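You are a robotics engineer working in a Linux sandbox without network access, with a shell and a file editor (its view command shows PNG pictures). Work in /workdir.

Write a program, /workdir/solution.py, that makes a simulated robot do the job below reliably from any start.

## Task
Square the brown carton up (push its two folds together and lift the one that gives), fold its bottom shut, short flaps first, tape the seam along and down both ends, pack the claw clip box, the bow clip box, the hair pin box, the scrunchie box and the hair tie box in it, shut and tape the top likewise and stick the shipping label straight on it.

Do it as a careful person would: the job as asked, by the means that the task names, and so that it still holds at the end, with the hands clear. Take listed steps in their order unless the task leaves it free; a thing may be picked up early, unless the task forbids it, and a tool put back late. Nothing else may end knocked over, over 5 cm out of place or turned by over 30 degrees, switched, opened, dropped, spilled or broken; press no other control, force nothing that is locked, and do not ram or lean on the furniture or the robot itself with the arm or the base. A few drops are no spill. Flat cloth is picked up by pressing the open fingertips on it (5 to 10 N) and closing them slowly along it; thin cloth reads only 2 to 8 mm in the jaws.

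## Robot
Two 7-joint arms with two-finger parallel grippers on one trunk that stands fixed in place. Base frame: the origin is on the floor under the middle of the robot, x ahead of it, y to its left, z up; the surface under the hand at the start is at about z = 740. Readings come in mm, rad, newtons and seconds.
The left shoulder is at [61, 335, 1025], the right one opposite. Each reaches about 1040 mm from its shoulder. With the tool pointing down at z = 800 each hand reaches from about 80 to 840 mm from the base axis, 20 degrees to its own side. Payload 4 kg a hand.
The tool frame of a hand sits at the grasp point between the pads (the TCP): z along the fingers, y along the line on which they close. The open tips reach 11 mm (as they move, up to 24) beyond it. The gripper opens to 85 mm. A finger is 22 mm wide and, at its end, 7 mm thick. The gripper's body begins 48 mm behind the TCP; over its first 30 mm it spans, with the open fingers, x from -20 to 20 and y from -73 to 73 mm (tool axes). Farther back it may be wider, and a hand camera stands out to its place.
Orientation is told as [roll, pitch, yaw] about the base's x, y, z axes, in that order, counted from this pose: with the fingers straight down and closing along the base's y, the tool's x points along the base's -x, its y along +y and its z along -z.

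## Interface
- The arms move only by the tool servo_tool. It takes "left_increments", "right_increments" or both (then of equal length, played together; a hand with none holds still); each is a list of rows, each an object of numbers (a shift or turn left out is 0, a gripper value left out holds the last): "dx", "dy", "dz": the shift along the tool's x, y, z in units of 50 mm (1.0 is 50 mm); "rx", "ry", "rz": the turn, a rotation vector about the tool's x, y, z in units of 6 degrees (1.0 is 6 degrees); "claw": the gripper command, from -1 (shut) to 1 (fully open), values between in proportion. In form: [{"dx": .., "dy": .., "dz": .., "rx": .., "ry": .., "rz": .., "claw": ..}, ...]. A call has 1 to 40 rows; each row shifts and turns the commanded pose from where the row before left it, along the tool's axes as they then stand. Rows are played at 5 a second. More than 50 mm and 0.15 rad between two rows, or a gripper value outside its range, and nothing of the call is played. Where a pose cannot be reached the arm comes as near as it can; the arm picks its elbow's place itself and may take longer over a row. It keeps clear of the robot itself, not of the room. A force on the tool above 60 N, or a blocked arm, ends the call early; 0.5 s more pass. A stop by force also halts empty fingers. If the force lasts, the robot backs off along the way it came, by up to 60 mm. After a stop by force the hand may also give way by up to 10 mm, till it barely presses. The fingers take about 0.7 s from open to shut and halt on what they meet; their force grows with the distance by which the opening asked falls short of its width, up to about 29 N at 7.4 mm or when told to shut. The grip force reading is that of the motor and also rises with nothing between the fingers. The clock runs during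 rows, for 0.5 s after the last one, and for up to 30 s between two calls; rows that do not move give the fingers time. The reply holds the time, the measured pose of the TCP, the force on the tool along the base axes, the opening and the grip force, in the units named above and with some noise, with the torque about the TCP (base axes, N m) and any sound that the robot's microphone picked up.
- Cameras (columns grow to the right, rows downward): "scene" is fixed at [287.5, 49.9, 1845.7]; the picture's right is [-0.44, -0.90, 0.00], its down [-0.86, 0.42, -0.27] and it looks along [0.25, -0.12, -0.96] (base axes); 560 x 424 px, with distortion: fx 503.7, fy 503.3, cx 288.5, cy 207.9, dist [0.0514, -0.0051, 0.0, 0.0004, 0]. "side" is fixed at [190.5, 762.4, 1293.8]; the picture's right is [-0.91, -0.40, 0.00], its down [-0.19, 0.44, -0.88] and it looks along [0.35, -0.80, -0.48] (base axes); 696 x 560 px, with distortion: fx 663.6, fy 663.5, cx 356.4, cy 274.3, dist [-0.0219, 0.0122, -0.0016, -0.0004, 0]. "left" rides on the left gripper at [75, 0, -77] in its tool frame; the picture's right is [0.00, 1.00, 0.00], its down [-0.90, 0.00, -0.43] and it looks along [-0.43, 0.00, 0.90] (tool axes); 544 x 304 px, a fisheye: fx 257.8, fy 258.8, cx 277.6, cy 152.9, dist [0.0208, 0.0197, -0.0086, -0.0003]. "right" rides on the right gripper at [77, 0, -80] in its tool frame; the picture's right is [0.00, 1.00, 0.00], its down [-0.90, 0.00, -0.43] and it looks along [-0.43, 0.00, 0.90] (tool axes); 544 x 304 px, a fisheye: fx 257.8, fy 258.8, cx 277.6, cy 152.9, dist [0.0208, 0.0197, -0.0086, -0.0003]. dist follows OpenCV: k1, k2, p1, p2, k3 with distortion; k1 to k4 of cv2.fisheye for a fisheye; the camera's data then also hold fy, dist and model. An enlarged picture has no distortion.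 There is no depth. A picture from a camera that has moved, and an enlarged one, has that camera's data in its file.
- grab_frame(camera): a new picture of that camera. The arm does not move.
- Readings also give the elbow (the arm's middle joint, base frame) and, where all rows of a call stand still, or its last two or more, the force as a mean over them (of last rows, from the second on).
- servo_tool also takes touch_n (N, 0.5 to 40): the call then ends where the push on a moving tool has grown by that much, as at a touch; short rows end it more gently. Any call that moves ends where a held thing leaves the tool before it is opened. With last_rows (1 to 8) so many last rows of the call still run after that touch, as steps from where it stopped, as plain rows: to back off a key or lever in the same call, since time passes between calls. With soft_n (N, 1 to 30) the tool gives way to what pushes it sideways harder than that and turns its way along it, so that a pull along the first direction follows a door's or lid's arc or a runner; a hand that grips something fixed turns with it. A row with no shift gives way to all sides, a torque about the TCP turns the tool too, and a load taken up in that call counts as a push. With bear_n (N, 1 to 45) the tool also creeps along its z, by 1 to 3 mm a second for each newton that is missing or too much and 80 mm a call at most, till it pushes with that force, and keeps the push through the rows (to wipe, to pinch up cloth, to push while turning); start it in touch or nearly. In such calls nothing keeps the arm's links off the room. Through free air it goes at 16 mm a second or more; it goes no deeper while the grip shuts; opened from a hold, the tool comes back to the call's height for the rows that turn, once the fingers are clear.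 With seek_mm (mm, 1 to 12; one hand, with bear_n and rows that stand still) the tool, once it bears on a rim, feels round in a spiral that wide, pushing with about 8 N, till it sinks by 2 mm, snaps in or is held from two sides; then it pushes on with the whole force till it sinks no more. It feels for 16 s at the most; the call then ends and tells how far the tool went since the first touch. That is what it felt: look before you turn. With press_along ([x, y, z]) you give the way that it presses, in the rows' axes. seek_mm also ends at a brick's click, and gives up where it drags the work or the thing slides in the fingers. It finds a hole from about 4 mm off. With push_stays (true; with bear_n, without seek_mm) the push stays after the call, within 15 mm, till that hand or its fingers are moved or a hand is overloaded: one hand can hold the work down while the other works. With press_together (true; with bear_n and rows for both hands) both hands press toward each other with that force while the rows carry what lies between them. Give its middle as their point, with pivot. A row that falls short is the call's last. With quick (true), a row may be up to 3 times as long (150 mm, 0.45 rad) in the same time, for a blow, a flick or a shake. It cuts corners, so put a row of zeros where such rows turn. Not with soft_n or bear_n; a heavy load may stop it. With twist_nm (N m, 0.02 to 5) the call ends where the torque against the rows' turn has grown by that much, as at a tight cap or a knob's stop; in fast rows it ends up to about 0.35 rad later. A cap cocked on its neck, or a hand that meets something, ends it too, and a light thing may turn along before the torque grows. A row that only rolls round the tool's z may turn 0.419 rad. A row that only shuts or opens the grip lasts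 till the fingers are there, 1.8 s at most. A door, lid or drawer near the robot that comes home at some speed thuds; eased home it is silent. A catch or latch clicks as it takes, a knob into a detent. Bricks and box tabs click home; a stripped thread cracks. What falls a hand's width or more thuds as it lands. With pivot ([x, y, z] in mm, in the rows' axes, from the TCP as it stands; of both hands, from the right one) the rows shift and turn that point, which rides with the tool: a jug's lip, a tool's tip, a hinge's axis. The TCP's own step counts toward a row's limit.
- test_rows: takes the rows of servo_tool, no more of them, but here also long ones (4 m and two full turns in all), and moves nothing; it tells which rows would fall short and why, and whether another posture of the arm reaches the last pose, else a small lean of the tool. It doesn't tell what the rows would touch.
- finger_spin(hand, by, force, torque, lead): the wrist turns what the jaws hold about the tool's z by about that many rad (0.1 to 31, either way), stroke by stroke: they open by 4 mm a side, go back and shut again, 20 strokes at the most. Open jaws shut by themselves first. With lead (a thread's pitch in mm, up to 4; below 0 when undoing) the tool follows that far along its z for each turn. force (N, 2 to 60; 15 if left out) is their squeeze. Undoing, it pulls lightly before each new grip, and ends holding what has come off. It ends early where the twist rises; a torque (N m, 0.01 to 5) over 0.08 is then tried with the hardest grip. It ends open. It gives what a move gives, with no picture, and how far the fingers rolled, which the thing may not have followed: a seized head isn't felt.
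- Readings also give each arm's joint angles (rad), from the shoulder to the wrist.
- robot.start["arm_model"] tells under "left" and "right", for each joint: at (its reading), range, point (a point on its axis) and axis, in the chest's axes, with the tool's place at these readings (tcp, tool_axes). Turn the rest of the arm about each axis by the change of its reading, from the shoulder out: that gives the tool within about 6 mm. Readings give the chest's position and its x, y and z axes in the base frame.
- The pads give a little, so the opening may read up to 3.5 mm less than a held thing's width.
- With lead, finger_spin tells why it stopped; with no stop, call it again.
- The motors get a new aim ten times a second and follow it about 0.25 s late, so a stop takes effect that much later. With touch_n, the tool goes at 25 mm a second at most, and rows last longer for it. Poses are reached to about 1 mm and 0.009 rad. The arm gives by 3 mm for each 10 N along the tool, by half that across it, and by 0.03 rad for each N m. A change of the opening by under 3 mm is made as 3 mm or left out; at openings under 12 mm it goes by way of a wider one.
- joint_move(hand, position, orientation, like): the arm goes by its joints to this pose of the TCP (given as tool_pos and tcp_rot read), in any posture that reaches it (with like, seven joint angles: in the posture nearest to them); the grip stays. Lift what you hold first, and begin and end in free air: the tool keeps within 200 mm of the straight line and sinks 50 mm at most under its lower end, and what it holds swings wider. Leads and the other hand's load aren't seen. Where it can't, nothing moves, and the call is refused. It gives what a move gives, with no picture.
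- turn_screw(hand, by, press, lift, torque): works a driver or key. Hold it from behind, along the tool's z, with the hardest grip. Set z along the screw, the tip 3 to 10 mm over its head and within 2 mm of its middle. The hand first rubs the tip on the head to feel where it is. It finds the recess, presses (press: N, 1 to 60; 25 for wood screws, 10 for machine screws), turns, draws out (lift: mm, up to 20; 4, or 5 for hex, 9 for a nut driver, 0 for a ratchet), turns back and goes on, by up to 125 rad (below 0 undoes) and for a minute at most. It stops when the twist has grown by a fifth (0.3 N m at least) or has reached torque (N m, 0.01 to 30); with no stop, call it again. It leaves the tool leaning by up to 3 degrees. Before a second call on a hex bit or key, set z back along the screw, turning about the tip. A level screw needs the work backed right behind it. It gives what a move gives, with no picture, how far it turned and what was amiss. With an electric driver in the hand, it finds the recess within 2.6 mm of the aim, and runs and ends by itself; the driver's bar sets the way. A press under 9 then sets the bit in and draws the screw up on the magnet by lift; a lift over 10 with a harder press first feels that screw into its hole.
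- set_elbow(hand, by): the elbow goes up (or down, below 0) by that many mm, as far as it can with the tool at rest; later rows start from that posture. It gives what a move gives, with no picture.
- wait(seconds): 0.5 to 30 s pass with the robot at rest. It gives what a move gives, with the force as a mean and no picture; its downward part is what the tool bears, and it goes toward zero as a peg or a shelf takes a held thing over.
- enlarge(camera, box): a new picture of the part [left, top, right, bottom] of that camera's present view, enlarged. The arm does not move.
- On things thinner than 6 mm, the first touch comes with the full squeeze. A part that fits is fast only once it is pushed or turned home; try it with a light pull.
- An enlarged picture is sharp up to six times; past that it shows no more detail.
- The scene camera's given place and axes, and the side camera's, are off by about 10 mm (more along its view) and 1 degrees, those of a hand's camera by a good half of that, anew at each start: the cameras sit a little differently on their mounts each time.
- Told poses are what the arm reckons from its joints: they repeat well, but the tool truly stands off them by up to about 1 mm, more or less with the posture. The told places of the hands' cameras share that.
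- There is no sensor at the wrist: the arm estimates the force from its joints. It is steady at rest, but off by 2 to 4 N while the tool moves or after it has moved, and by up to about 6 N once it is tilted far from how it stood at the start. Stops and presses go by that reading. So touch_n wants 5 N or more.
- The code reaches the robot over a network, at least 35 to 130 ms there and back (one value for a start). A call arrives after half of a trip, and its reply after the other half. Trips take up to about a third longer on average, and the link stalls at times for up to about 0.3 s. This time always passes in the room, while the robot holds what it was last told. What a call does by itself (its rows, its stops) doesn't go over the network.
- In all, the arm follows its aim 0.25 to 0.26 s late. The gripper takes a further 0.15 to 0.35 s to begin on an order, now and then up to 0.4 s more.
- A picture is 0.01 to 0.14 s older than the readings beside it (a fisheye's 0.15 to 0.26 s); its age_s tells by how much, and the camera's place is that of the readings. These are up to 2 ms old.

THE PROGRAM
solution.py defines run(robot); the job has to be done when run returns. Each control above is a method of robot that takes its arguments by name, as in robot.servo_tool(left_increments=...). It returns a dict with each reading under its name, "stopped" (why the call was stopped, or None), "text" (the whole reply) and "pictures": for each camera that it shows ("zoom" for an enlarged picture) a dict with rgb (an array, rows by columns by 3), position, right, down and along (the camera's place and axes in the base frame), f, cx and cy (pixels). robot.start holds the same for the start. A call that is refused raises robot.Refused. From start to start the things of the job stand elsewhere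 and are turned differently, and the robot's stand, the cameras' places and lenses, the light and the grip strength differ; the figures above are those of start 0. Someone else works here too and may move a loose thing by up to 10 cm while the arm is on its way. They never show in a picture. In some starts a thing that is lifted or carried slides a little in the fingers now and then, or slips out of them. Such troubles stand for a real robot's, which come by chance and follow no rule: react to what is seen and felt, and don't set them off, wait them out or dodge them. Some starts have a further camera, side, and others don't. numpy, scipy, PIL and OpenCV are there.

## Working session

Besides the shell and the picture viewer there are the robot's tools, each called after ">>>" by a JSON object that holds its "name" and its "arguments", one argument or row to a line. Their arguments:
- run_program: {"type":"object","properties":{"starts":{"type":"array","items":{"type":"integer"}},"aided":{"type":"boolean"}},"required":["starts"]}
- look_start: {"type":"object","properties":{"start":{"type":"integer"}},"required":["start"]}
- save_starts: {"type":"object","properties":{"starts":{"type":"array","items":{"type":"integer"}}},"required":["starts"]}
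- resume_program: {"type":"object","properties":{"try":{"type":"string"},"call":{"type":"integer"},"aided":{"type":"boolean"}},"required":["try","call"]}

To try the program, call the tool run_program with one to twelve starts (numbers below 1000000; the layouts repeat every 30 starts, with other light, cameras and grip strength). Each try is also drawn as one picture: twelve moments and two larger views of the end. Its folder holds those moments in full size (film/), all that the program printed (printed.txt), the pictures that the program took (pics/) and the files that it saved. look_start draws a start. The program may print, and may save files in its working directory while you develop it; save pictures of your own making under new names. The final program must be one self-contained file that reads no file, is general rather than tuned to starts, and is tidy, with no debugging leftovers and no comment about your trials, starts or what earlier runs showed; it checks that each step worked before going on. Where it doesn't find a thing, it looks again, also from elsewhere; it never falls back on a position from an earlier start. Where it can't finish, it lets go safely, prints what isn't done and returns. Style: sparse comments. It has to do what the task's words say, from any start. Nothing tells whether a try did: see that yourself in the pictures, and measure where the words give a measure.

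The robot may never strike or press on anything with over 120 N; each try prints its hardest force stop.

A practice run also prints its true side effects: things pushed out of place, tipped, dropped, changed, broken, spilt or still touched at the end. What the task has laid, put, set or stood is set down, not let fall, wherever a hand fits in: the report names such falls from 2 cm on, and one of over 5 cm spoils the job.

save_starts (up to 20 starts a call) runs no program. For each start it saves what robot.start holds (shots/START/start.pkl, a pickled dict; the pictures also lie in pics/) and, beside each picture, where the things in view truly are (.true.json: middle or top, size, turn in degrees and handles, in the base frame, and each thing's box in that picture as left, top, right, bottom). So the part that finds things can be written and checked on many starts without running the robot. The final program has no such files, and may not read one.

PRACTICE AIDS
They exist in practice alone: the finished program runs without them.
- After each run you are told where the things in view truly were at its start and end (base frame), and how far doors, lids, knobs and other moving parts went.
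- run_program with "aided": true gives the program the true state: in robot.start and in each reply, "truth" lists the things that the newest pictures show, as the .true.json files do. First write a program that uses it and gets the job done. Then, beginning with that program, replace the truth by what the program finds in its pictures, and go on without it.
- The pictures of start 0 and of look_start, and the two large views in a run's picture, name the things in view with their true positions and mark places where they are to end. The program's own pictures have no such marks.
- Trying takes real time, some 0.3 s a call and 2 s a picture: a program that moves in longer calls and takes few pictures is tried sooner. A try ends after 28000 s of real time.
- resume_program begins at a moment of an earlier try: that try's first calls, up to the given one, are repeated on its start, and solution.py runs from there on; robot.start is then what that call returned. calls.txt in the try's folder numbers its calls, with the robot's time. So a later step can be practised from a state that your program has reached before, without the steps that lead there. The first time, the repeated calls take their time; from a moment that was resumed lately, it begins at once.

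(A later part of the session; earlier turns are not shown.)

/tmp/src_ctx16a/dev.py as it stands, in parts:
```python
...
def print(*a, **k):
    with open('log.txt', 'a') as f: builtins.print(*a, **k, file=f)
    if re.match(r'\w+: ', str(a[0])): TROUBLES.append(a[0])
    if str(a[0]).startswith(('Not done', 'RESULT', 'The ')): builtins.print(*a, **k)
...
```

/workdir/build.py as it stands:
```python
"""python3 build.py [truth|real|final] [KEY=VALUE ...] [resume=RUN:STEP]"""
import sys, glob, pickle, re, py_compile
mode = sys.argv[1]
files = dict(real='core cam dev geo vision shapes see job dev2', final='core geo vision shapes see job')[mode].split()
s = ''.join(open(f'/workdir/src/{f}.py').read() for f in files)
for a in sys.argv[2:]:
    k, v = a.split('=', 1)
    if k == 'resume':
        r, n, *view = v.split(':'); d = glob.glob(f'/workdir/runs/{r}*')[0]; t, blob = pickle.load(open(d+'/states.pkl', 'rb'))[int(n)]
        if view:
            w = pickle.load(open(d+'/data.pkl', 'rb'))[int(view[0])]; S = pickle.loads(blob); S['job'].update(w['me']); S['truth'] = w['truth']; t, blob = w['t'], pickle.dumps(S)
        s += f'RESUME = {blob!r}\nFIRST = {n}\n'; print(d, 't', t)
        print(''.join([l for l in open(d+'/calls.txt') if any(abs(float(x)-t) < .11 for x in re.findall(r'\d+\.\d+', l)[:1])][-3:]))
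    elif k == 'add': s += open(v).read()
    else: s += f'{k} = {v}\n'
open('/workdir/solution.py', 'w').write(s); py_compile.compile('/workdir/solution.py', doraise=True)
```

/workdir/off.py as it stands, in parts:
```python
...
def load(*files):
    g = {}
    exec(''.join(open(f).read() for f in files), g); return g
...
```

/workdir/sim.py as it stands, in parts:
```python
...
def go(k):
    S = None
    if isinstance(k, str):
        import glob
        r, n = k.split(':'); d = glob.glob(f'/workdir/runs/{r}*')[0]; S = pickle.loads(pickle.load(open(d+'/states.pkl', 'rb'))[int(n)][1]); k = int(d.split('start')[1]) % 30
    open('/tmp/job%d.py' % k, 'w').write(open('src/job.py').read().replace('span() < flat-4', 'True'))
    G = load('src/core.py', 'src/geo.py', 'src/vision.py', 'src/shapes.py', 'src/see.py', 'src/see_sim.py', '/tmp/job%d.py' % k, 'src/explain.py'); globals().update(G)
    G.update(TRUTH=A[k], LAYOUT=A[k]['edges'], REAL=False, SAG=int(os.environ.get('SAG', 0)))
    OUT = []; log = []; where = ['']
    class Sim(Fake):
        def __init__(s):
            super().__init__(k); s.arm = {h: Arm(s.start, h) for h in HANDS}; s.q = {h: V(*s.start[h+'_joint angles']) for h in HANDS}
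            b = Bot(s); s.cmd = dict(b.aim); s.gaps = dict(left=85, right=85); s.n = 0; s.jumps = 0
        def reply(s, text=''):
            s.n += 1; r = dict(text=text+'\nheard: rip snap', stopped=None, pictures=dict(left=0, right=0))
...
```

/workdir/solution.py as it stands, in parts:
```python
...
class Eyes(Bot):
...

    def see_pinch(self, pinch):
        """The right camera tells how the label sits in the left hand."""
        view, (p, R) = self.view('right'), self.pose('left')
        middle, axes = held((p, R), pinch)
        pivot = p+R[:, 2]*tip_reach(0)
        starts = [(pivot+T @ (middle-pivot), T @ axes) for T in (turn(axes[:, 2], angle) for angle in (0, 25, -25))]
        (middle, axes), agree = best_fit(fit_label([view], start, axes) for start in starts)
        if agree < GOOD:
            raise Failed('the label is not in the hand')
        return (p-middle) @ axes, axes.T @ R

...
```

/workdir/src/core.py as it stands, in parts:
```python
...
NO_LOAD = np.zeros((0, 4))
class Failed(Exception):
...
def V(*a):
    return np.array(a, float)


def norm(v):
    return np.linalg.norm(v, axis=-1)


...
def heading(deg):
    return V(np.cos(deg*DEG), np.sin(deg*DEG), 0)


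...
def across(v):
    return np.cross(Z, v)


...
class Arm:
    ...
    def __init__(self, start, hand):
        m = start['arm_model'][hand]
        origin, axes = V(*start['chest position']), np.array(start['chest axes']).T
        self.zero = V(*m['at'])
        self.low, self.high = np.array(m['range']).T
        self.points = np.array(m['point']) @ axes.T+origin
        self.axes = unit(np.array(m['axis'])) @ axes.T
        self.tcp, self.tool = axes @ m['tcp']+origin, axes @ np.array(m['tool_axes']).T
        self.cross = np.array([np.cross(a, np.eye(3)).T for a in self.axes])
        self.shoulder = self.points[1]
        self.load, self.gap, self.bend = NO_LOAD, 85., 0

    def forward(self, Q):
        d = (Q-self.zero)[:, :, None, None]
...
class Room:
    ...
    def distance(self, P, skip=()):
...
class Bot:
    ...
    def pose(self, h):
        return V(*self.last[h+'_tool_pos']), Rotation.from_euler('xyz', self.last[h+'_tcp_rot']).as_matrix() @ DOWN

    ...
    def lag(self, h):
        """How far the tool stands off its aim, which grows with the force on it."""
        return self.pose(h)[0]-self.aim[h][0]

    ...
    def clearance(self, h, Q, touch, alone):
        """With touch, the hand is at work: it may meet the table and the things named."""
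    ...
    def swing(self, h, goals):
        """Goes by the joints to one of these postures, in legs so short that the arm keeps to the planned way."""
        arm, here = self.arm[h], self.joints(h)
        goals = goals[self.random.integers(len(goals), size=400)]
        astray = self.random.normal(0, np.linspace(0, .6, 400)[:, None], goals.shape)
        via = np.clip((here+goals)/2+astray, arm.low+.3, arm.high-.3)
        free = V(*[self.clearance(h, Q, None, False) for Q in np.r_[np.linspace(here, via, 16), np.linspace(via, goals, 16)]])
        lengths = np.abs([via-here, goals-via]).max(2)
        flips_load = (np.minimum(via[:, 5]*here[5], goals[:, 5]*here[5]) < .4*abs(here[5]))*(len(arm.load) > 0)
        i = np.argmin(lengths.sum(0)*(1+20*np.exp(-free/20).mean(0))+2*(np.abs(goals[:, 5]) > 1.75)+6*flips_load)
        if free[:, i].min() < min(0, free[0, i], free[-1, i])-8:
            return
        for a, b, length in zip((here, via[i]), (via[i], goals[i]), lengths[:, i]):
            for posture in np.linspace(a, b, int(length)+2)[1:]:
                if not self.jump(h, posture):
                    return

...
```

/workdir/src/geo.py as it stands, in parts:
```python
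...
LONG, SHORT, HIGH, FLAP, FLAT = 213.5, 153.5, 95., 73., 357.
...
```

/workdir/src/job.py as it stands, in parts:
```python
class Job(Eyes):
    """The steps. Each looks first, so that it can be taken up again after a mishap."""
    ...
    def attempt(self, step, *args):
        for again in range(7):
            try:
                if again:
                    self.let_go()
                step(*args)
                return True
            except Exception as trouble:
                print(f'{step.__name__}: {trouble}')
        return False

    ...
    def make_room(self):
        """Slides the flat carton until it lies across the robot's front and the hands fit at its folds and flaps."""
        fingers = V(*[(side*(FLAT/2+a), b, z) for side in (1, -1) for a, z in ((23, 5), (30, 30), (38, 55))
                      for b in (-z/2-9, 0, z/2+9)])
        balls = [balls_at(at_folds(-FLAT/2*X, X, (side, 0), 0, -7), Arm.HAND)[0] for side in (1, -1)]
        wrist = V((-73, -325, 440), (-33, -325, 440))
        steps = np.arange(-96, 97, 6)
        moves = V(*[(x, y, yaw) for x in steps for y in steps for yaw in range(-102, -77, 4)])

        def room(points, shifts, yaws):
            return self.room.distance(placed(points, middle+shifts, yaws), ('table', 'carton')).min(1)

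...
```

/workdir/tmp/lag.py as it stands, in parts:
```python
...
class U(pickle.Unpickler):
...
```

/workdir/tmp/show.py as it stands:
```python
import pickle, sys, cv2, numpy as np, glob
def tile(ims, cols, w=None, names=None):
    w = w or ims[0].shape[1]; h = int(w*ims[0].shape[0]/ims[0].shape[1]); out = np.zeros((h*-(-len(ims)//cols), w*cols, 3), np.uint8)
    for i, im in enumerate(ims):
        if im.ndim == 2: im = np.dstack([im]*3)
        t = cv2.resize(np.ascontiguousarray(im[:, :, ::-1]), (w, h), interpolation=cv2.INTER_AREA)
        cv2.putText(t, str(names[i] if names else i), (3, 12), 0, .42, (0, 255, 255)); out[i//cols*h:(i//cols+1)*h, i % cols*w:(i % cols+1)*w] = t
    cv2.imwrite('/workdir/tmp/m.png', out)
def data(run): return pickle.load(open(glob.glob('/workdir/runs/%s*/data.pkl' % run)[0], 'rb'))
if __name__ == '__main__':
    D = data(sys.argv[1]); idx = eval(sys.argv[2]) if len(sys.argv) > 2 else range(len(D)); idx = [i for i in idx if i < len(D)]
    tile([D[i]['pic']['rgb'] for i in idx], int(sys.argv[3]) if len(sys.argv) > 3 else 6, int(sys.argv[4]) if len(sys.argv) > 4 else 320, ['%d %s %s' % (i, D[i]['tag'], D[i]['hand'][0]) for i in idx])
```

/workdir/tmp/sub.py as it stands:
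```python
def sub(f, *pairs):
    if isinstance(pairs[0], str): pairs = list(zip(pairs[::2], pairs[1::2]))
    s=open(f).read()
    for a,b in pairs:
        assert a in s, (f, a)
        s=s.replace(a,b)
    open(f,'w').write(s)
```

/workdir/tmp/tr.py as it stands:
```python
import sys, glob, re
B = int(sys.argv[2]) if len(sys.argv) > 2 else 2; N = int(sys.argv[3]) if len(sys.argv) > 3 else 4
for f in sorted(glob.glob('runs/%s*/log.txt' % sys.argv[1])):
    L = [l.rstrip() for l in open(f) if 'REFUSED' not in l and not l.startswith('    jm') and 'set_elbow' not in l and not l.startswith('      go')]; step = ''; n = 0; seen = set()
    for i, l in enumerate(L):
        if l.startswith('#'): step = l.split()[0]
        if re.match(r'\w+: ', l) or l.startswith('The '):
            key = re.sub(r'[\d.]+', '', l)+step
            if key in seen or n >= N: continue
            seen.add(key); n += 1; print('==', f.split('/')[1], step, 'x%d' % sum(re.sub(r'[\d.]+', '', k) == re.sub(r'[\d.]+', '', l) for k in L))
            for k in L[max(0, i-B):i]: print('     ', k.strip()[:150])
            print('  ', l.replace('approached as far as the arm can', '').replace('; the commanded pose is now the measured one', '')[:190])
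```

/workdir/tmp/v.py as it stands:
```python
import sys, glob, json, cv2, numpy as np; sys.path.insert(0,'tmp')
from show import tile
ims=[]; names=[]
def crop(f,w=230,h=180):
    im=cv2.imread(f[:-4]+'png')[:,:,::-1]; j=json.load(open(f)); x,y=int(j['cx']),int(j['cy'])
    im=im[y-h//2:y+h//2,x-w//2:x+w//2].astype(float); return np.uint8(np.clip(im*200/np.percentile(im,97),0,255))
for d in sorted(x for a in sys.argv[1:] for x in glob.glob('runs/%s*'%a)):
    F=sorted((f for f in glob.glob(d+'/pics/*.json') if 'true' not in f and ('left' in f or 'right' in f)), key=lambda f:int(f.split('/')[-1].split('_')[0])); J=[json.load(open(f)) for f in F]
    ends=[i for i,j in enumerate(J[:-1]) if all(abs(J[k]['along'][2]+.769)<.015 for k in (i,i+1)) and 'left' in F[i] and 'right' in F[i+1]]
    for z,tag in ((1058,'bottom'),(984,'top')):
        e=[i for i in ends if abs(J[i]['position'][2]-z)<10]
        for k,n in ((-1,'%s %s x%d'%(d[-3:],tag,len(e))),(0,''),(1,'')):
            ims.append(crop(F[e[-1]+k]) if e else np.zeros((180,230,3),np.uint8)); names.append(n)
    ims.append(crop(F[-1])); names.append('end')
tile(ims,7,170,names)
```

```bash
cd /workdir; python3 build.py final; python3 tmp/tr.py 099; for d in runs/099*; do echo $d $(grep -c true_up $d/log.txt) $(grep " dab " $d/log.txt | awk '{print $2"/"$3}') $(grep see_laid $d/log.txt | tail -1 | cut -d' ' -f7-) $(grep "first end" $d/log.txt | sed 's/.*lag//'); done; python3 tmp/v.py 099
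```

```text
== 099_start380 #5 x2
      run_tape t=616 l[0,2,-3] r[-2,2,-1] bbf=90 bw=91 fbf=90 lbf=90 lw=89 rbf=96 rw=89 | c[467,-42,861] y-126 t90
      put_gun_back t=628 l[0,1,-5] r[1,0,1] bbf=90 bw=91 fbf=90 rbf=96 rw=89 | c[467,-42,861] y-126 t90
   tape_seam: the left arm has no clear way
== 099_start380 #16 x1
      take_label t=1550 l[0,0,1] r[0,0,1] btf=90 bw=91 ltf=93 lw=89 rtf=92 rw=89 | c[577,-133,787] y-128 t90
      stick_label t=1555 l[0,0,0] r[0,0,1] bbf=90 btf=90 bw=91 lbf=90 ltf=93 lw=89 | c[577,-133,787] y-128 t90
   stick_label: the left arm has no clear way
== 099_start382 #1 x3
      push_folds t=161 l[0,1,1] r[-2,0,0] bw=178 lw=2 rw=2 | c[454,7,742] y-90 t0
      square_up t=161 l[0,1,1] r[-2,0,0] bw=178 lw=2 rw=2 | c[454,7,742] y-90 t0
   square_up: a finger met something beside the fold
runs/099_start375 16 4.8/12 4.4/10 4.8/8 4.7/13 4.8/11 4.7/12 4.7/14 4.6/10 off [-6,0,0] err [0,0,0] [91,97] [-0.8 -0.5 2.6] [-0.7 -0.1 3. ]
runs/099_start376 13 4.8/4 4.9/5 4.8/9 4.9/9 4.9/9 4.8/9 4.9/11 4.8/7 off [-6,2,0] err [-1,-1,0] [91,97] [-1.2 -2.1 4.2] [-0.4 -3. 3.2]
runs/099_start377 13 5.5/11 5.2/14 5.2/14 5.0/15 5.1/14 5.2/13 4.9/13 5.3/14 off [-4,-2,0] err [0,-1,0] [93,97] [-1.5 -0.2 2.8] [-1.5 -1.9 3.5]
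runs/099_start380 11 5.2/12 5.3/12 5.2/12 5.1/12 5.1/11 5.0/12 4.9/11 5.2/9 off [-4,-2,0] err [0,0,0] [95,97] [-0.9 -0. 2.5] [-1.3 0.5 2.2]
runs/099_start382 16 5.0/8 5.5/8 4.9/9 4.8/10 4.9/10 4.9/10 4.8/9 5.0/8 off [-4,-1,0] err [1,-1,0] [93,98] [-1.8 -0.9 3.6] [-0.6 0.7 2.9]
runs/099_start383 14 4.8/12 5.0/12 5.0/12 4.9/13 5.0/14 4.9/11 4.8/14 5.1/11 off [-4,1,0] err [-1,-1,0] [92,97] [-0.8 0.1 3.6] [ 0.5 -0.3 3. ]
runs/099_start384 6 4.4/7 4.9/5 4.8/6 4.6/7 4.4/7 4.6/8 4.6/8 4.5/9 off [-2,-1,0] err [-2,-1,0] [91,97] [-2.5 -2.8 4.5] [-1.1 -0.8 4.7]
runs/099_start386 11 5.2/10 5.1/8 5.3/10 5.4/11 5.2/10 5.4/11 5.3/12 5.3/10 off [-4,-4,0] err [0,-1,0] [97,97] [-0.5 0.7 2.1] [-0.1 1.1 1.8]
```

View /workdir/tmp/m.png

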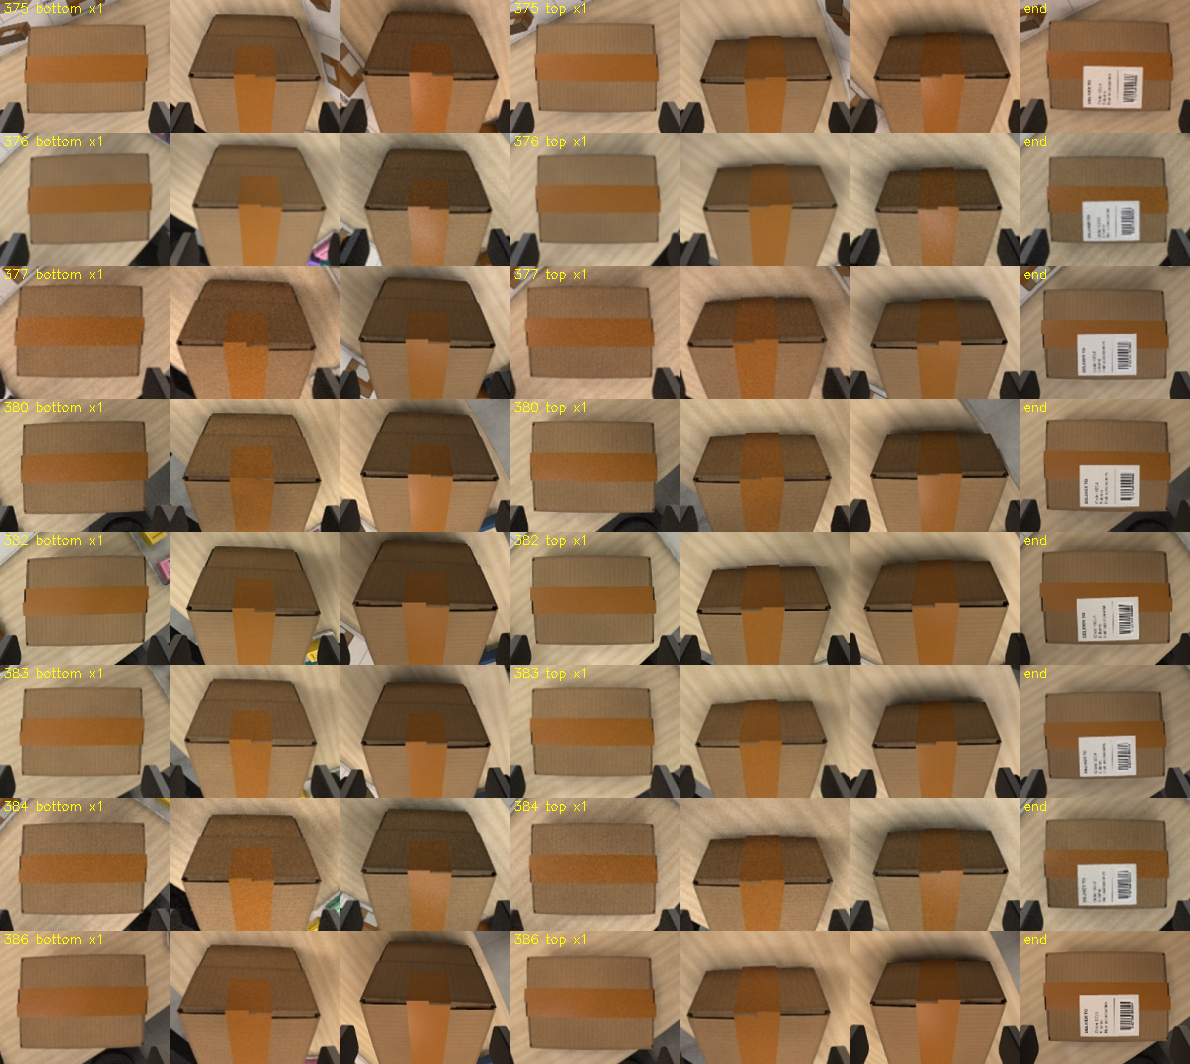

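```bash
cd /workdir && sed -n '/^#1 /,/^#2/p' runs/099_start382/log.txt | grep -v " jm \|set_elb\|^square_up t" | cut -c1-150 | sed 's/stopped in row/row/; s/the push on the tool has grown by//' | head -24; sed -n '/^#5 /,/^#6/p' runs/099_start380/log.txt | sed -n '/^run_tape/,$p' | cut -c1-110 | head -24; cat runs/099*/log.txt | grep true_up | awk '{print $2,$NF}' | sort | uniq -c | tr '\n' ';'
```

```text
#1 square the carton up t=91
    see_carton @12 roll 0 [525,-97] yaw -88 shear 2 flaps [-1,0,-2,1] err [0,0] 0.0 true 2 [0,0,0,0] [98]
    confirm carton [2,-1,0] 0.98
    see_carton @15 roll 0 [454,-69] yaw -90 shear 1 flaps [0,0,-3,-1] err [0,-1] 0.0 true 2 [0,0,0,0] [98]
    confirm carton [1,-1,0] 0.97
    STOP row 5 (left hand): the force on the tool changed by as much as was as t=161 [0.0, 1.1, 1.1] [-1.9, -0.3, -0.3]
push_folds t=161 l[0,1,1] r[-2,0,0] bw=178 lw=2 rw=2 | c[454,7,742] y-90 t0
square_up: a finger met something beside the fold
    see_carton @18 roll 0 [454,-69] yaw -90 shear 1 flaps [-1,0,-3,-2] err [1,-1] 0.2 true 2 [0,0,0,0] [98]
    confirm carton [1,-1,0] 0.97
    STOP row 5 (left hand): the force on the tool changed by as much as was as t=206 [-0.6, 0.2, 0.9] [-2.7, 0.3, 0.9]
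push_folds t=206 l[-1,0,1] r[-3,0,1] bw=178 lw=2 rw=2 | c[454,7,742] y-90 t0
square_up: a finger met something beside the fold
    see_carton @21 roll 0 [454,-68] yaw -90 shear 2 flaps [-1,0,-2,-1] err [0,0] 0.0 true 2 [0,0,0,0] [98]
    confirm carton [2,-1,0] 0.97
    STOP row 5 (left hand): the force on the tool changed by as much as was as t=250 [1.1, -0.8, 1.6] [-1.4, 0.2, 1.0]
push_folds t=250 l[1,-1,2] r[-1,0,1] bw=178 lw=2 rw=2 | c[454,7,742] y-90 t0
square_up: a finger met something beside the fold
    see_carton @24 roll 0 [454,-69] yaw -90 shear 2 flaps [-2,0,-2,-1] err [0,-1] 0.1 true 2 [0,0,0,0] [98]
    confirm carton [1,0,0] 0.97
push_folds t=334 l[0,1,0] r[-4,2,-1] bw=147 lw=33 rw=33 | c[454,-85,742] y-90 t0
    true_up r [-1,1,2] [0,0,0] park
    see_carton @27 roll 0 [456,-149] yaw -90 shear 33 flaps [1,-1,4,0] err [2,-1] -0.4 true 33 [0,0,0,0] [96]
    confirm carton [0,0,0] 0.96
run_tape t=616 l[0,2,-3] r[-2,2,-1] bbf=90 bw=91 fbf=90 lbf=90 lw=89 rbf=96 rw=89 | c[467,-42,861] y-126 t90
    jm l [ 666.  334. 1342.] [-0.9  0.4 -1.4  1.1  0.5  1.   2.2]
    jm l [ 513.  704. 1501.] [-1.9  0.2 -1.4  1.   0.1  0.8  1.8]
    REFUSED joint_move left it found no way there; nothing moved [ 625.  350. 1293.] [-2.  -0.3 -1.6  1.4 -0.4
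    REFUSED joint_move left it found no way there; nothing moved [ 602.  418. 1307.] [-2.  -0.3 -1.4  1.3 -0.4
    REFUSED joint_move left it found no way there; nothing moved [ 592.  396. 1281.] [-2.  -0.1 -1.6  1.4 -0.4
    REFUSED joint_move left it found no way there; nothing moved [ 613.  345. 1283.] [-1.9 -0.4 -1.5  1.4 -0.5
    REFUSED joint_move left it found no way there; nothing moved [ 635.  346. 1312.] [-2.  -0.3 -1.6  1.3 -0.4
    REFUSED joint_move left it found no way there; nothing moved [ 619.  370. 1310.] [-2.  -0.3 -1.6  1.3 -0.4
    REFUSED joint_move left it found no way there; nothing moved [ 617.  381. 1329.] [-2.  -0.3 -1.5  1.3 -0.4
    REFUSED joint_move left it found no way there; nothing moved [ 611.  345. 1279.] [-1.9 -0.4 -1.5  1.4 -0.5
put_gun_back t=628 l[0,1,-5] r[1,0,1] bbf=90 bw=91 fbf=90 rbf=96 rw=89 | c[467,-42,861] y-126 t90
tape_seam: the left arm has no clear way
    REFUSED joint_move left it found no way there; nothing moved [ 577.  377. 1261.] [-1.8 -0.1 -1.5  1.4 -0.4
    REFUSED joint_move left it found no way there; nothing moved [ 637.  329. 1444.] [-2.  -0.3 -1.6  1.1 -0.3
    REFUSED joint_move left it found no way there; nothing moved [ 617.  538. 1466.] [-2.3 -0.3 -1.5  1.1 -0.5
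    REFUSED joint_move left it found no way there; nothing moved [ 637.  345. 1353.] [-2.1 -0.4 -1.4  1.1 -0.6
    REFUSED joint_move left it found no way there; nothing moved [ 611.  355. 1281.] [-2.  -0.4 -1.5  1.3 -0.5
    REFUSED joint_move left it found no way there; nothing moved [ 609.  466. 1280.] [-1.9 -0.  -1.5  1.6 -0.4
    REFUSED joint_move left it found no way there; nothing moved [ 605.  371. 1300.] [-1.9 -0.4 -1.4  1.3 -0.5
    REFUSED joint_move left it found no way there; nothing moved [ 611.  464. 1310.] [-2.1 -0.3 -1.5  1.4 -0.4
put_gun_back t=635 l[0,1,-5] r[1,0,1] bbf=90 bw=91 fbf=90 rbf=96 rw=89 | c[467,-42,861] y-126 t90
tape_seam: the left arm has no clear way
    REFUSED joint_move left it found no way there; nothing moved [ 608.  371. 1262.] [-2.  -0.3 -1.6  1.4 -0.4
      1 l bend_flaps;     13 l look;      8 l park;      7 l put_gun_back;      2 l slide_carton;      1 l take_label;      4 r bend_flaps;      2 r lay_label;     35 r look;      2 r pack;     23 r park;      1 r stick_label;      1 r turn_carton;
```

```bash
cd /workdir && cat > tmp/ref.py <<'EOF'
import glob, re, numpy as np, collections
ok=[];bad=[]; why=collections.Counter()
for f in glob.glob('runs/0[7-9]*/log.txt'):
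    for l in open(f):
        v=[np.array(x.split(),float) for x in re.findall(r'\[([-\d. e]+)\]',l)] if ('REFUSED joint' in l or l.startswith('    jm')) else None
        if not v: continue
        if 'REFUSED' in l:
            s=1 if 'joint_move left' in l else -1; bad.append((f,s,v[1],v[3])); why[re.sub(r'\[.*','',l).strip()[19:90]]+=1
        else: ok.append((f,1 if l[7]=='l' else -1,v[1]))
print(len(ok),len(bad),why)
M=lambda r:r[2]*np.where(np.arange(7)%2==0,r[1],1)
O=np.array([M(r) for r in ok]);B=np.array([M(r) for r in bad]);F=np.array([r[3]*np.where(np.arange(7)%2==0,r[1],1) for r in bad])
for j in (0,1,2,3,5):
    e=np.arange(-3,3.1,.5); print(j,' '.join('%.1f:%d/%d'%(x,b,o) for x,b,o in zip(e,np.histogram(B[:,j],e)[0],np.histogram(O[:,j],e)[0]) if b or o))
print('j2 crosses', np.sum(B[:,1]*F[:,1]<=0.03),'j6 crosses',np.sum(B[:,5]*F[:,5]<=0.1))
print(collections.Counter(r[0][5:17] for r in bad).most_common(10))
EOF
python3 tmp/ref.py; ls runs/099_start382/pics/*_left.png | sed -n 9,14p | tr '\n' ' '; python3 - <<'EOF'
exec(open('/workdir/tmp/lag.py').read().split('allv=[]')[0])
D=U(open('/workdir/runs/099_start382/data.pkl','rb')).load()
ims=[]
for i in (16,25):
    w=D[i]; print(w['hand'],w['tag'],w['pose'][0],np.round(w['pose'][1],2).tolist(), w['truth']['blue tape gun']['centre'], w['truth']['blue tape gun']['handles'], w['me']['gun'][0]+w['me']['gun'][1]@V(-235,30,0)); ims.append(w['pic']['rgb'][:,:,::-1])
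print(D[28]['truth']['blue tape gun'])
cv2.imwrite('/workdir/tmp/m.png',np.hstack(ims))
EOF
grep -n "def at_folds" -B4 -A14 src/geo.py
```

```text
5515 145 Counter({'left it found no way there; nothing moved': 137, 'right it found no way there; nothing moved': 8})
0 -3.0:0/5 -2.5:4/44 -2.0:28/143 -1.5:7/293 -1.0:27/965 -0.5:32/1297 0.0:36/1382 0.5:9/824 1.0:2/357 1.5:0/141 2.0:0/53 2.5:0/11
1 -2.0:0/2 -1.5:0/8 -1.0:7/64 -0.5:44/694 0.0:65/2691 0.5:11/1816 1.0:16/196 1.5:2/43 2.0:0/1
2 -3.0:1/24 -2.5:4/193 -2.0:35/584 -1.5:39/956 -1.0:28/828 -0.5:29/955 0.0:4/979 0.5:3/534 1.0:1/260 1.5:0/162 2.0:1/35 2.5:0/5
3 0.0:0/17 0.5:5/217 1.0:46/1579 1.5:66/2709 2.0:28/992 2.5:0/1
5 -2.0:7/703 -1.5:5/792 -1.0:23/558 -0.5:43/514 0.0:13/498 0.5:22/878 1.0:24/839 1.5:8/731 2.0:0/2
j2 crosses 102 j6 crosses 70
[('099_start380', 28), ('070_start93/', 14), ('070_start94/', 12), ('070_start89/', 9), ('075_start98/', 8), ('070_start91/', 7), ('070_start96/', 7), ('099_start386', 6), ('086_start208', 4), ('097_start343', 4)]
runs/099_start382/pics/090_left.png runs/099_start382/pics/102_left.png runs/099_start382/pics/111_left.png runs/099_start382/pics/133_left.png runs/099_start382/pics/142_left.png runs/099_start382/pics/164_left.png left confirm_carton [453.7 130.1 896. ] [[1.0, -0.0, -0.0], [-0.0, -0.97, -0.26], [-0.0, 0.26, -0.97]] [515.0, 177.0, 769.0] [[422.0, 162.0, 769.0]] [420.99754301 161.37675846 769.00046928]
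left confirm_carton [453.4 129.6 895.5] [[1.0, 0.0, 0.0], [0.0, -0.97, -0.26], [0.0, 0.26, -0.97]] [518.0, 186.0, 769.0] [[423.0, 179.0, 769.0]] [420.99754301 161.37675846 769.00046928]
{'name': 'blue tape gun', 'centre': [518.0, 189.0, 769.0], 'size': [307.0, 125.0, 58.0], 'yaw': -7.0, 'tilt': 0, 'foot_top_z': [740.0, 798.0], 'handles': [[423.0, 184.0, 769.0]]}
53-    path = [at_tip(place+reach*heading(yaw), beside_fold(heading(yaw), side, 0)) for place, yaw in zip(places, yaws)]
54-    return [shift(path[0], 150*Z), shift(path[0], 20*Z), *lifted(path, 3), shift(path[-1], 150*Z)]
55-
56-
57:def at_folds(fold, u, stance, angle, press, height=0.):
58-    """Both hands on the flat carton's folds while the right one rises by angle.
59-
60-    They start leaning outward, so that the edges of their tips push between the two layers.
61-    """
62-    v, upright = across(u), beside_fold(u, *stance)
63-    fold = fold+Z*stance[1]*.17
64-    diagonal = (210+147*np.cos(angle*DEG))*u+147*np.sin(angle*DEG)*Z
65-    back = np.interp(angle, (60, 90), (15, 38))
66-    over = turn(v, np.interp(angle, (24, 50, 90), (15, -12, -21)))
67-    left, right = turn(v, -back) @ upright, over @ upright
68-    depth = np.interp(angle, (24, 50), (1.5-height, 12))
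69-    return [at_tip(fold+(press-7)*u+(7*np.sin(back*DEG)+np.interp(angle, (24, 50), (height, 1.2)))*Z, left),
70-            at_tip(fold+diagonal+5*Z+7*over @ u-press*unit(diagonal)+depth*right[:, 2], right)]
71-
```

View /workdir/tmp/m.png

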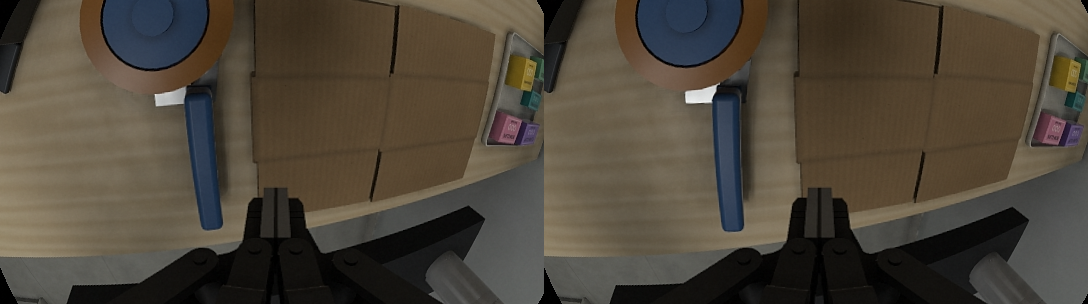

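```bash
cd /workdir && tail -32 sim.py | cut -c1-220; nproc
```

```text
            s.q[hand] = q[0]; return s.reply()
        def wait(s, seconds): return s.reply()
        def grab_frame(s, camera): return s.reply()
    st = Bot.stage
    def stage(self, h, *a, **kw):
        where[0] = '/'.join(f.name for f in traceback.extract_stack()[:-1] if f.name not in ('attempt', 'work', 'go', '<module>', 'worker', 'mapstar', 'stage', 'stage_both', '<listcomp>') and f.filename == '<string>')+st
        why = lambda: explain(self, h, a[0], a[2] if len(a) > 2 else ('carton',), kw.get('alone', len(a) > 3 and a[3]))
        w = where[0]
        try: m = st(self, h, *a, **kw)
        except Failed:
            if sum(f.name == 'stage' for f in traceback.extract_stack()) > 1: raise
            log.append(('/'.join(w.split('/')[-2:]), h[0], 'X', why())); Q, m = self.postures(h, a[0], ('carton',), True)
            self.jump(h, Q[m.argmax()]); return 0
        if m < int(os.environ.get('LIM', 8)): log.append((w.split('/')[-1], h[0], int(m), why()))
        return m
    Bot.stage = stage; Arm.bend = 0
    def attempt(self, step, *args, times=1): return step(*args)
    Job.attempt = attempt
    s = Sim(); J = Job(s); end = 'ok'
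    steps = J.steps()[:int(os.environ.get('LAST', 99))]
    if S:
        J.__dict__.update(S['job']); J.room.__dict__.update(S['room']); steps = J.steps()[int(n):int(n)+int(os.environ.get('N', 1))]; J.random = np.random.default_rng(int(os.environ.get('SEED', 0)))
        for h in HANDS: J.arm[h].__dict__.update(S['arm'][h]); s.arm[h].__dict__.update(S['arm'][h]); s.q[h] = J.joints(h); s.cmd[h] = J.aim[h]
    if os.environ.get('HOOK'): G.update(J=J, S=s, OUT=OUT); exec(open(os.environ['HOOK']).read(), G); steps = steps if S else J.steps()
    try: [step[1](*step[2:]) for step in steps]
    except Failed as e: end = 'FAIL %s' % e
    if OUT: return "%d %s %s %s" % (k, end, " ".join(OUT), " ".join(":".join(map(str, l)) for l in log))
    return '%2d %s calls %d jumps %d spot %s %s' % (k, end, s.n, s.jumps, str(J.work_place()[0][:2])+' %.0f' % bearing(J.work_place()[1]), ' '.join(':'.join(map(str, l)) for l in log))
if __name__ == '__main__':
    from multiprocessing import Pool
    with Pool(2) as p:
        for r in p.imap(go, [a if ':' in a else int(a) for a in sys.argv[1:]] or range(30)): print(r, flush=True)
2
```

```bash
cd /workdir && cat > tmp/hk.py <<'EOF'
_mr, _sl = Job.make_room, Job.slide_carton
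def sl(self, p, y): OUT.append('S%.0f' % norm(p-self.place)); self.place, self.axis = p, heading(y)
def mr(self):
    fold, u = _mr(self); v = across(u)
    others = [n.split()[0] for n in self.room.boxes]
    def d(P, only): return self.room.distance(np.array(P), ['table']+[n for n in others if n != only]).min()
    OUT.append('g%.0f t%.0f' % (d([fold+b*v+40*Z for b in (-15, 0, 15)], 'gun'), d([fold+FLAT*u+b*v+10*Z for b in (-15, 0, 15)], 'tray'))); raise Failed('')
Job.make_room, Job.slide_carton = mr, sl
EOF
HOOK=tmp/hk.py python3 sim.py | sed 's/FAIL *//' | tr '\n' '|'; echo; cat > tmp/e.py <<'EOF'
from sub import sub
sub('src/job.py', "((23, 5), (30, 30), (38, 55))", "((23, 5), (30, 30), (46, 46))")
EOF
PYTHONPATH=tmp python3 tmp/e.py; HOOK=tmp/hk.py python3 sim.py | sed 's/FAIL *//' | tr '\n' '|'
```

```text
0 S57 g113 t35 |1 S32 g93 t49 |2 S78 g35 t50 |3 S30 g79 t51 |4 S60 g108 t102 |5 g118 t42 |6 S43 g103 t40 |7 g108 t52 |8 S54 g74 t36 |9 S72 g134 t61 |10 S72 g112 t38 |11 S70 g108 t53 |12 S18 g102 t64 |13 g99 t54 |14 S44 g121 t124 |15 S60 g104 t49 |16 S99 g107 t57 |17 S34 g101 t39 |18 S90 g98 t48 |19 S51 g111 t57 |20 S67 g92 t89 |21 S22 g110 t60 |22 S72 g35 t42 |23 S32 g89 t83 |24 S6 g120 t61 |25 S46 g87 t84 |26 S42 g103 t102 |27 S19 g86 t59 |28 S25 g98 t41 |29 g93 t42 |
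0 S13 g98 t39 |1 S62 g112 t71 |2 S55 S59 g105 t38 |3 S30 g79 t51 |4 S60 g108 t102 |5 g118 t42 |6 S43 g103 t40 |7 g108 t52 |8 S54 g74 t36 |9 S72 g134 t61 |10 S76 g114 t44 |11 S65 g102 t59 |12 S12 g102 t65 |13 g99 t54 |14 S44 g121 t124 |15 S65 g98 t55 |16 S97 g101 t63 |17 S43 g104 t50 |18 S82 g91 t54 |19 S42 g102 t61 |20 S67 g92 t89 |21 S22 g110 t60 |22 S17 S124 g-6 t102 |23 S32 g89 t83 |24 S0 g115 t67 |25 S46 g87 t84 |26 S42 g103 t102 |27 S19 g86 t59 |28 S25 g98 t41 |29 g93 t42 |
```

```bash
cd /workdir && for pts in "((5, 30), (23, 5), (30, 30), (38, 46))" "((5, 30), (23, 5), (27, 30), (40, 48))"; do sed -i "s/for a, z in ((.*))$/for a, z in $pts/" src/job.py; grep -n "for a, z in" src/job.py | cut -c1-150; HOOK=tmp/hk.py python3 sim.py | sed 's/FAIL *//' | tr '\n' '|'; echo; done
```

```text
54:        fingers = V(*[(side*(FLAT/2+a), b, z) for side in (1, -1) for a, z in ((5, 30), (23, 5), (30, 30), (38, 46))
0 S13 g98 t39 |1 S38 g96 t56 |2 S55 S59 g105 t38 |3 S30 g79 t51 |4 S60 g108 t102 |5 g118 t42 |6 S47 g105 t44 |7 g108 t52 |8 S54 g74 t36 |9 S72 g134 t61 |10 S76 g114 t44 |11 S70 g108 t53 |12 S18 g102 t64 |13 g99 t54 |14 S44 g121 t124 |15 S65 g98 t55 |16 S99 g107 t57 |17 S34 g101 t39 |18 S90 g98 t48 |19 S51 g111 t57 |20 S67 g92 t89 |21 S22 g110 t60 |22 S65 g36 t37 |23 S32 g89 t83 |24 S8 g121 t62 |25 S46 g87 t84 |26 S42 g103 t102 |27 S19 g86 t59 |28 S27 g92 t47 |29 g93 t42 |
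54:        fingers = V(*[(side*(FLAT/2+a), b, z) for side in (1, -1) for a, z in ((5, 30), (23, 5), (27, 30), (40, 48))
0 S8 g98 t37 |1 S38 g96 t56 |2 S84 g31 t62 |3 S30 g79 t51 |4 S60 g108 t102 |5 g118 t42 |6 S40 g101 t35 |7 g108 t52 |8 S54 g74 t36 |9 S72 g134 t61 |10 S76 g114 t44 |11 S70 g108 t53 |12 S18 g102 t64 |13 g99 t54 |14 S44 g121 t124 |15 S65 g98 t55 |16 S99 g107 t57 |17 S34 g101 t39 |18 S90 g98 t48 |19 S54 g113 t57 |20 S67 g92 t89 |21 S22 g110 t60 |22 S65 g36 t37 |23 S32 g89 t83 |24 S8 g121 t62 |25 S46 g87 t84 |26 S42 g103 t102 |27 S19 g86 t59 |28 S25 g98 t41 |29 g93 t42 |
```

```bash
cd /workdir && sed -i "s/for a, z in ((.*))$/for a, z in ((5, 30), (23, 5), (30, 30), (38, 55))/" src/job.py; HOOK=tmp/hk.py python3 sim.py | sed 's/FAIL *//' | tr '\n' '|' | md5sum; HOOK=tmp/hk.py python3 sim.py 0 2 22 | tr '\n' '|'; for d in runs/0[6-9]*; do s=${d##*start}; if [ $((s%30)) = 22 -o $((s%30)) = 2 ]; then echo $d $(cat $d/log.txt $d/printed.txt 2>/dev/null | grep -c "^square_up: ") $(grep -m1 see_gun $d/log.txt 2>/dev/null | cut -c1-40); fi; done; grep -l "beside the fold" runs/0[6-9]*/log.txt; grep -n "def beside_fold" -A6 src/geo.py; grep -n "^STANCES" src/geo.py
```

```text
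581f609d45420dafbc72f5b904cf0120  -
0 FAIL  S57 g113 t35 |2 FAIL  S78 g35 t50 |22 FAIL  S72 g35 t42 |runs/066_start82 3 see_gun @44 [422,201,769] up [0,0,10
runs/070_start92 5
runs/075_start122 7
runs/086_start182 0 see_gun @40 [323,216,769] up [0,0,10
runs/091_start212 0 see_gun @40 [321,218,769] up [0,0,10
runs/094_start302 0
runs/099_start382 3 see_gun @46 [421,182,769] up [0,0,10
runs/066_start78/log.txt
runs/066_start82/log.txt
runs/070_start96/log.txt
runs/075_start122/log.txt
runs/075_start126/log.txt
runs/075_start134/log.txt
runs/099_start382/log.txt
47:def beside_fold(u, side, outward):
48-    return turn(u, -outward) @ frame(-Z, side*across(u))
49-
50-
51-def sliding(places, yaws, reach, side):
52-    """One hand's poses that press on the flat carton and take it through these places and yaws."""
53-    path = [at_tip(place+reach*heading(yaw), beside_fold(heading(yaw), side, 0)) for place, yaw in zip(places, yaws)]
44:STANCES = [(side, outward) for outward in (0, 10, 20) for side in (1, -1)]
```

```bash
cd /workdir && F='s/REFUSED joint_move left it found no way there; nothing moved/REF/; s/  */ /g'; sed -n '/^#5 /,/^#6/p' runs/099_start380/log.txt | sed -n '/^run_tape/,$p' | sed "$F" | cut -c1-130 | sed -n 24,32p; sed -n '/^#16/,$p' runs/099_start380/log.txt | sed -n '/^take_label/,$p' | sed "$F" | cut -c1-130 | head -20; grep -n "def joint_move" -A5 sim.py | cut -c1-200; grep -n "Refused" sim.py | cut -c1-100
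```

```text
 REF [ 608. 371. 1262.] [-2. -0.3 -1.6 1.4 -0.4 1. 1.1] from [ 513. 704. 1501.] [-1.9 0.2 -1.4 1. 0.1 0.8 1.8]
 REF [ 606. 472. 1343.] [-2.1 -0.4 -1.4 1.2 -0.4 0.9 1. ] from [ 513. 704. 1501.] [-1.9 0.2 -1.4 1. 0.1 0.8 1.8]
 REF [ 613. 350. 1294.] [-2. -0.3 -1.6 1.3 -0.4 1. 1.1] from [ 513. 704. 1501.] [-1.9 0.2 -1.4 1. 0.1 0.8 1.8]
 REF [ 607. 378. 1290.] [-1.9 -0.3 -1.5 1.4 -0.4 1. 1.2] from [ 513. 704. 1501.] [-1.9 0.2 -1.4 1. 0.1 0.8 1.8]
 jm l [ 595. 442. 1327.] [-1.9 -0.3 -1.3 1.4 -0.5 0.9 1.2]
 jm l [573. 168. 962.] [-2. -0.9 -1.5 1.7 -1.1 1.2 0.6]
put_gun_back t=665 l[0,0,-2] r[1,0,2] bbf=90 fbf=90 lbf=90 lw=89 | c[467,-42,861] y-126 t90
 set_elbow
 see_gun @42 [529,169,769] up [0,0,10] err [2,0,0] 0.7 tilt 0 [96]
take_label t=1550 l[0,0,1] r[0,0,1] btf=90 bw=91 ltf=93 lw=89 rtf=92 rw=89 | c[577,-133,787] y-128 t90
 jm l [484. 213. 941.] [-0.8 0.4 -0.8 2.3 -1.6 0.3 1. ]
 REF [ 521. 187. 1149.] [-0.4 -0.2 -0.8 2.2 -1.2 -0.2 0.1] from [484. 213. 941.] [-0.8 0.4 -0.8 2.3 -1.6 0.3 1. ]
 REF [ 674. 218. 1042.] [-0.3 0.4 -0.7 1.9 -1.4 -0.4 0.1] from [484. 213. 941.] [-0.8 0.4 -0.8 2.3 -1.6 0.3 1. ]
 REF [498. 469. 909.] [-0.6 0.3 -0.3 2.3 -1.4 -0. 0.3] from [484. 213. 941.] [-0.8 0.4 -0.8 2.3 -1.6 0.3 1. ]
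 REF [ 765. 393. 1183.] [-0.4 0.4 -0.4 1.6 -1.6 -0.2 0.2] from [484. 213. 941.] [-0.8 0.4 -0.8 2.3 -1.6 0.3 1. ]
 REF [ 542. 381. 1008.] [-0.3 0.1 -0.3 2.2 -1.5 -0.2 0.5] from [484. 213. 941.] [-0.8 0.4 -0.8 2.3 -1.6 0.3 1. ]
 REF [ 519. 254. 1001.] [-0.4 0.1 -0.8 2.3 -1.6 -0.3 0.3] from [484. 213. 941.] [-0.8 0.4 -0.8 2.3 -1.6 0.3 1. ]
 REF [523. 283. 967.] [-0.5 0.2 -0.8 2.3 -1.5 -0.2 0.4] from [484. 213. 941.] [-0.8 0.4 -0.8 2.3 -1.6 0.3 1. ]
 REF [ 595. 311. 1124.] [-0.4 0. -0.5 2.1 -1.4 -0.2 0.2] from [484. 213. 941.] [-0.8 0.4 -0.8 2.3 -1.6 0.3 1. ]
stick_label t=1555 l[0,0,0] r[0,0,1] bbf=90 btf=90 bw=91 lbf=90 ltf=93 lw=89 | c[577,-133,787] y-128 t90
stick_label: the left arm has no clear way
 jm l [ 430. 357. 1108.] [ 0.5 0.4 -0.3 1.9 1.1 1.7 0.3]
 jm l [ 525. 170. 1060.] [ 0.8 0.6 -0.2 2.1 1.6 1.6 0.8]
 jm l [437. -77. 936.] [ 1.2 0.8 -0.1 2.2 2.1 1.4 1.3]
 see_pinch @111 moved [2,0,0] 1.3 err [3,0,5] -0.5 tilt 35 [96]
 confirm carton [-1,2,0] 0.91
 dab 5.2 12
 dab 5.3 12
 see_carton @113 roll 270 [516,-86] yaw -128 shear 89 flaps [90,90,90,90] err [0,0] -0.3 true 89 [93,92,90,90] [95]
43:        def joint_move(s, hand, position, orientation, like):
44-            if len(J.arm[hand].load) and like[5]*s.q[hand][5] < 0: log.append(('FLIP', where[0].split('/')[-1], '%.1f' % s.q[hand][5], '%.1f' % like[5]))
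45-            s.q[hand] = V(*like); s.cmd[hand] = V(*position), Rotation.from_euler('xyz', orientation).as_matrix() @ DOWN; s.jumps += 1; return s.reply()
46-        def set_elbow(s, hand, by):
47-            arm = s.arm[hand]; q = s.q[hand][None]
48-            for _ in range(25):
```

```bash
cd /workdir && cat > tmp/e.py <<'EOF'
from sub import sub
sub('src/core.py', """        self.load, self.gap, self.bend = NO_LOAD, 85., 0
""", """        self.load, self.gap, self.bend = NO_LOAD, 85., 0
        self.refused = np.zeros((0, 7))
""", """        free = V(*[self.clearance(h, Q, None, False) for Q in np.r_[np.linspace(here, via, 16), np.linspace(via, goals, 16)]])
""", """        ways = np.r_[np.linspace(here, via, 16), np.linspace(via, goals, 16)]
        free = V(*[self.clearance(h, Q, None, False) for Q in ways])
        tried = np.max([np.sum(cdist(Q, arm.refused, 'chebyshev') < .25, 1) for Q in ways], 0)
""", """        i = np.argmin(lengths.sum(0)*(1+20*np.exp(-free/20).mean(0))+2*(np.abs(goals[:, 5]) > 1.75)+6*flips_load)
""", """        i = np.argmin(lengths.sum(0)*(1+20*np.exp(-free/20).mean(0))+2*(np.abs(goals[:, 5]) > 1.75)+6*flips_load+tried/2)
""", """        except Failed:
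            return False
        self.aim[h] = self.pose(h)""", """        except Failed:
            self.arm[h].refused = np.r_[self.arm[h].refused[-7:], [posture]]
            return False
        self.aim[h] = self.pose(h)""")
sub('src/job.py', "for again in range(7):", "for again in range(9):")
EOF
PYTHONPATH=tmp python3 tmp/e.py; grep -n "fit_label\|see_pinch" src/see_sim.py | cut -c1-160; grep -q see_laid src/see_sim.py || sed -i 's/^    def see_pinch(/    def see_laid_label(self): self.see_carton("right"); return label_place(self.place, -self.axis), frame(Z, -self.axis)\n&/' src/see_sim.py; time python3 sim.py 2 20 22 29 | cut -c1-200; python3 build.py final; awk 'length>130' solution.py; wc -l solution.py; python3 -m pyflakes solution.py 2>&1 | head; cp solution.py /tmp/final_b.py; cp -r src /tmp/src_ctx16b
```

```text
4:def fit_label(views, pose, *a): return pose, 1
 2 ok calls 574 jumps 115 spot [470. -90.] 60 
20 ok calls 558 jumps 114 spot [520. -90.] 52 
22 ok calls 572 jumps 116 spot [480. -90.] 52 
29 ok calls 561 jumps 116 spot [500. -70.] 48 
1992 solution.py
python3.13: No module named pyflakes
real	2m25.578s
user	4m39.124s
sys	0m1.073s
```

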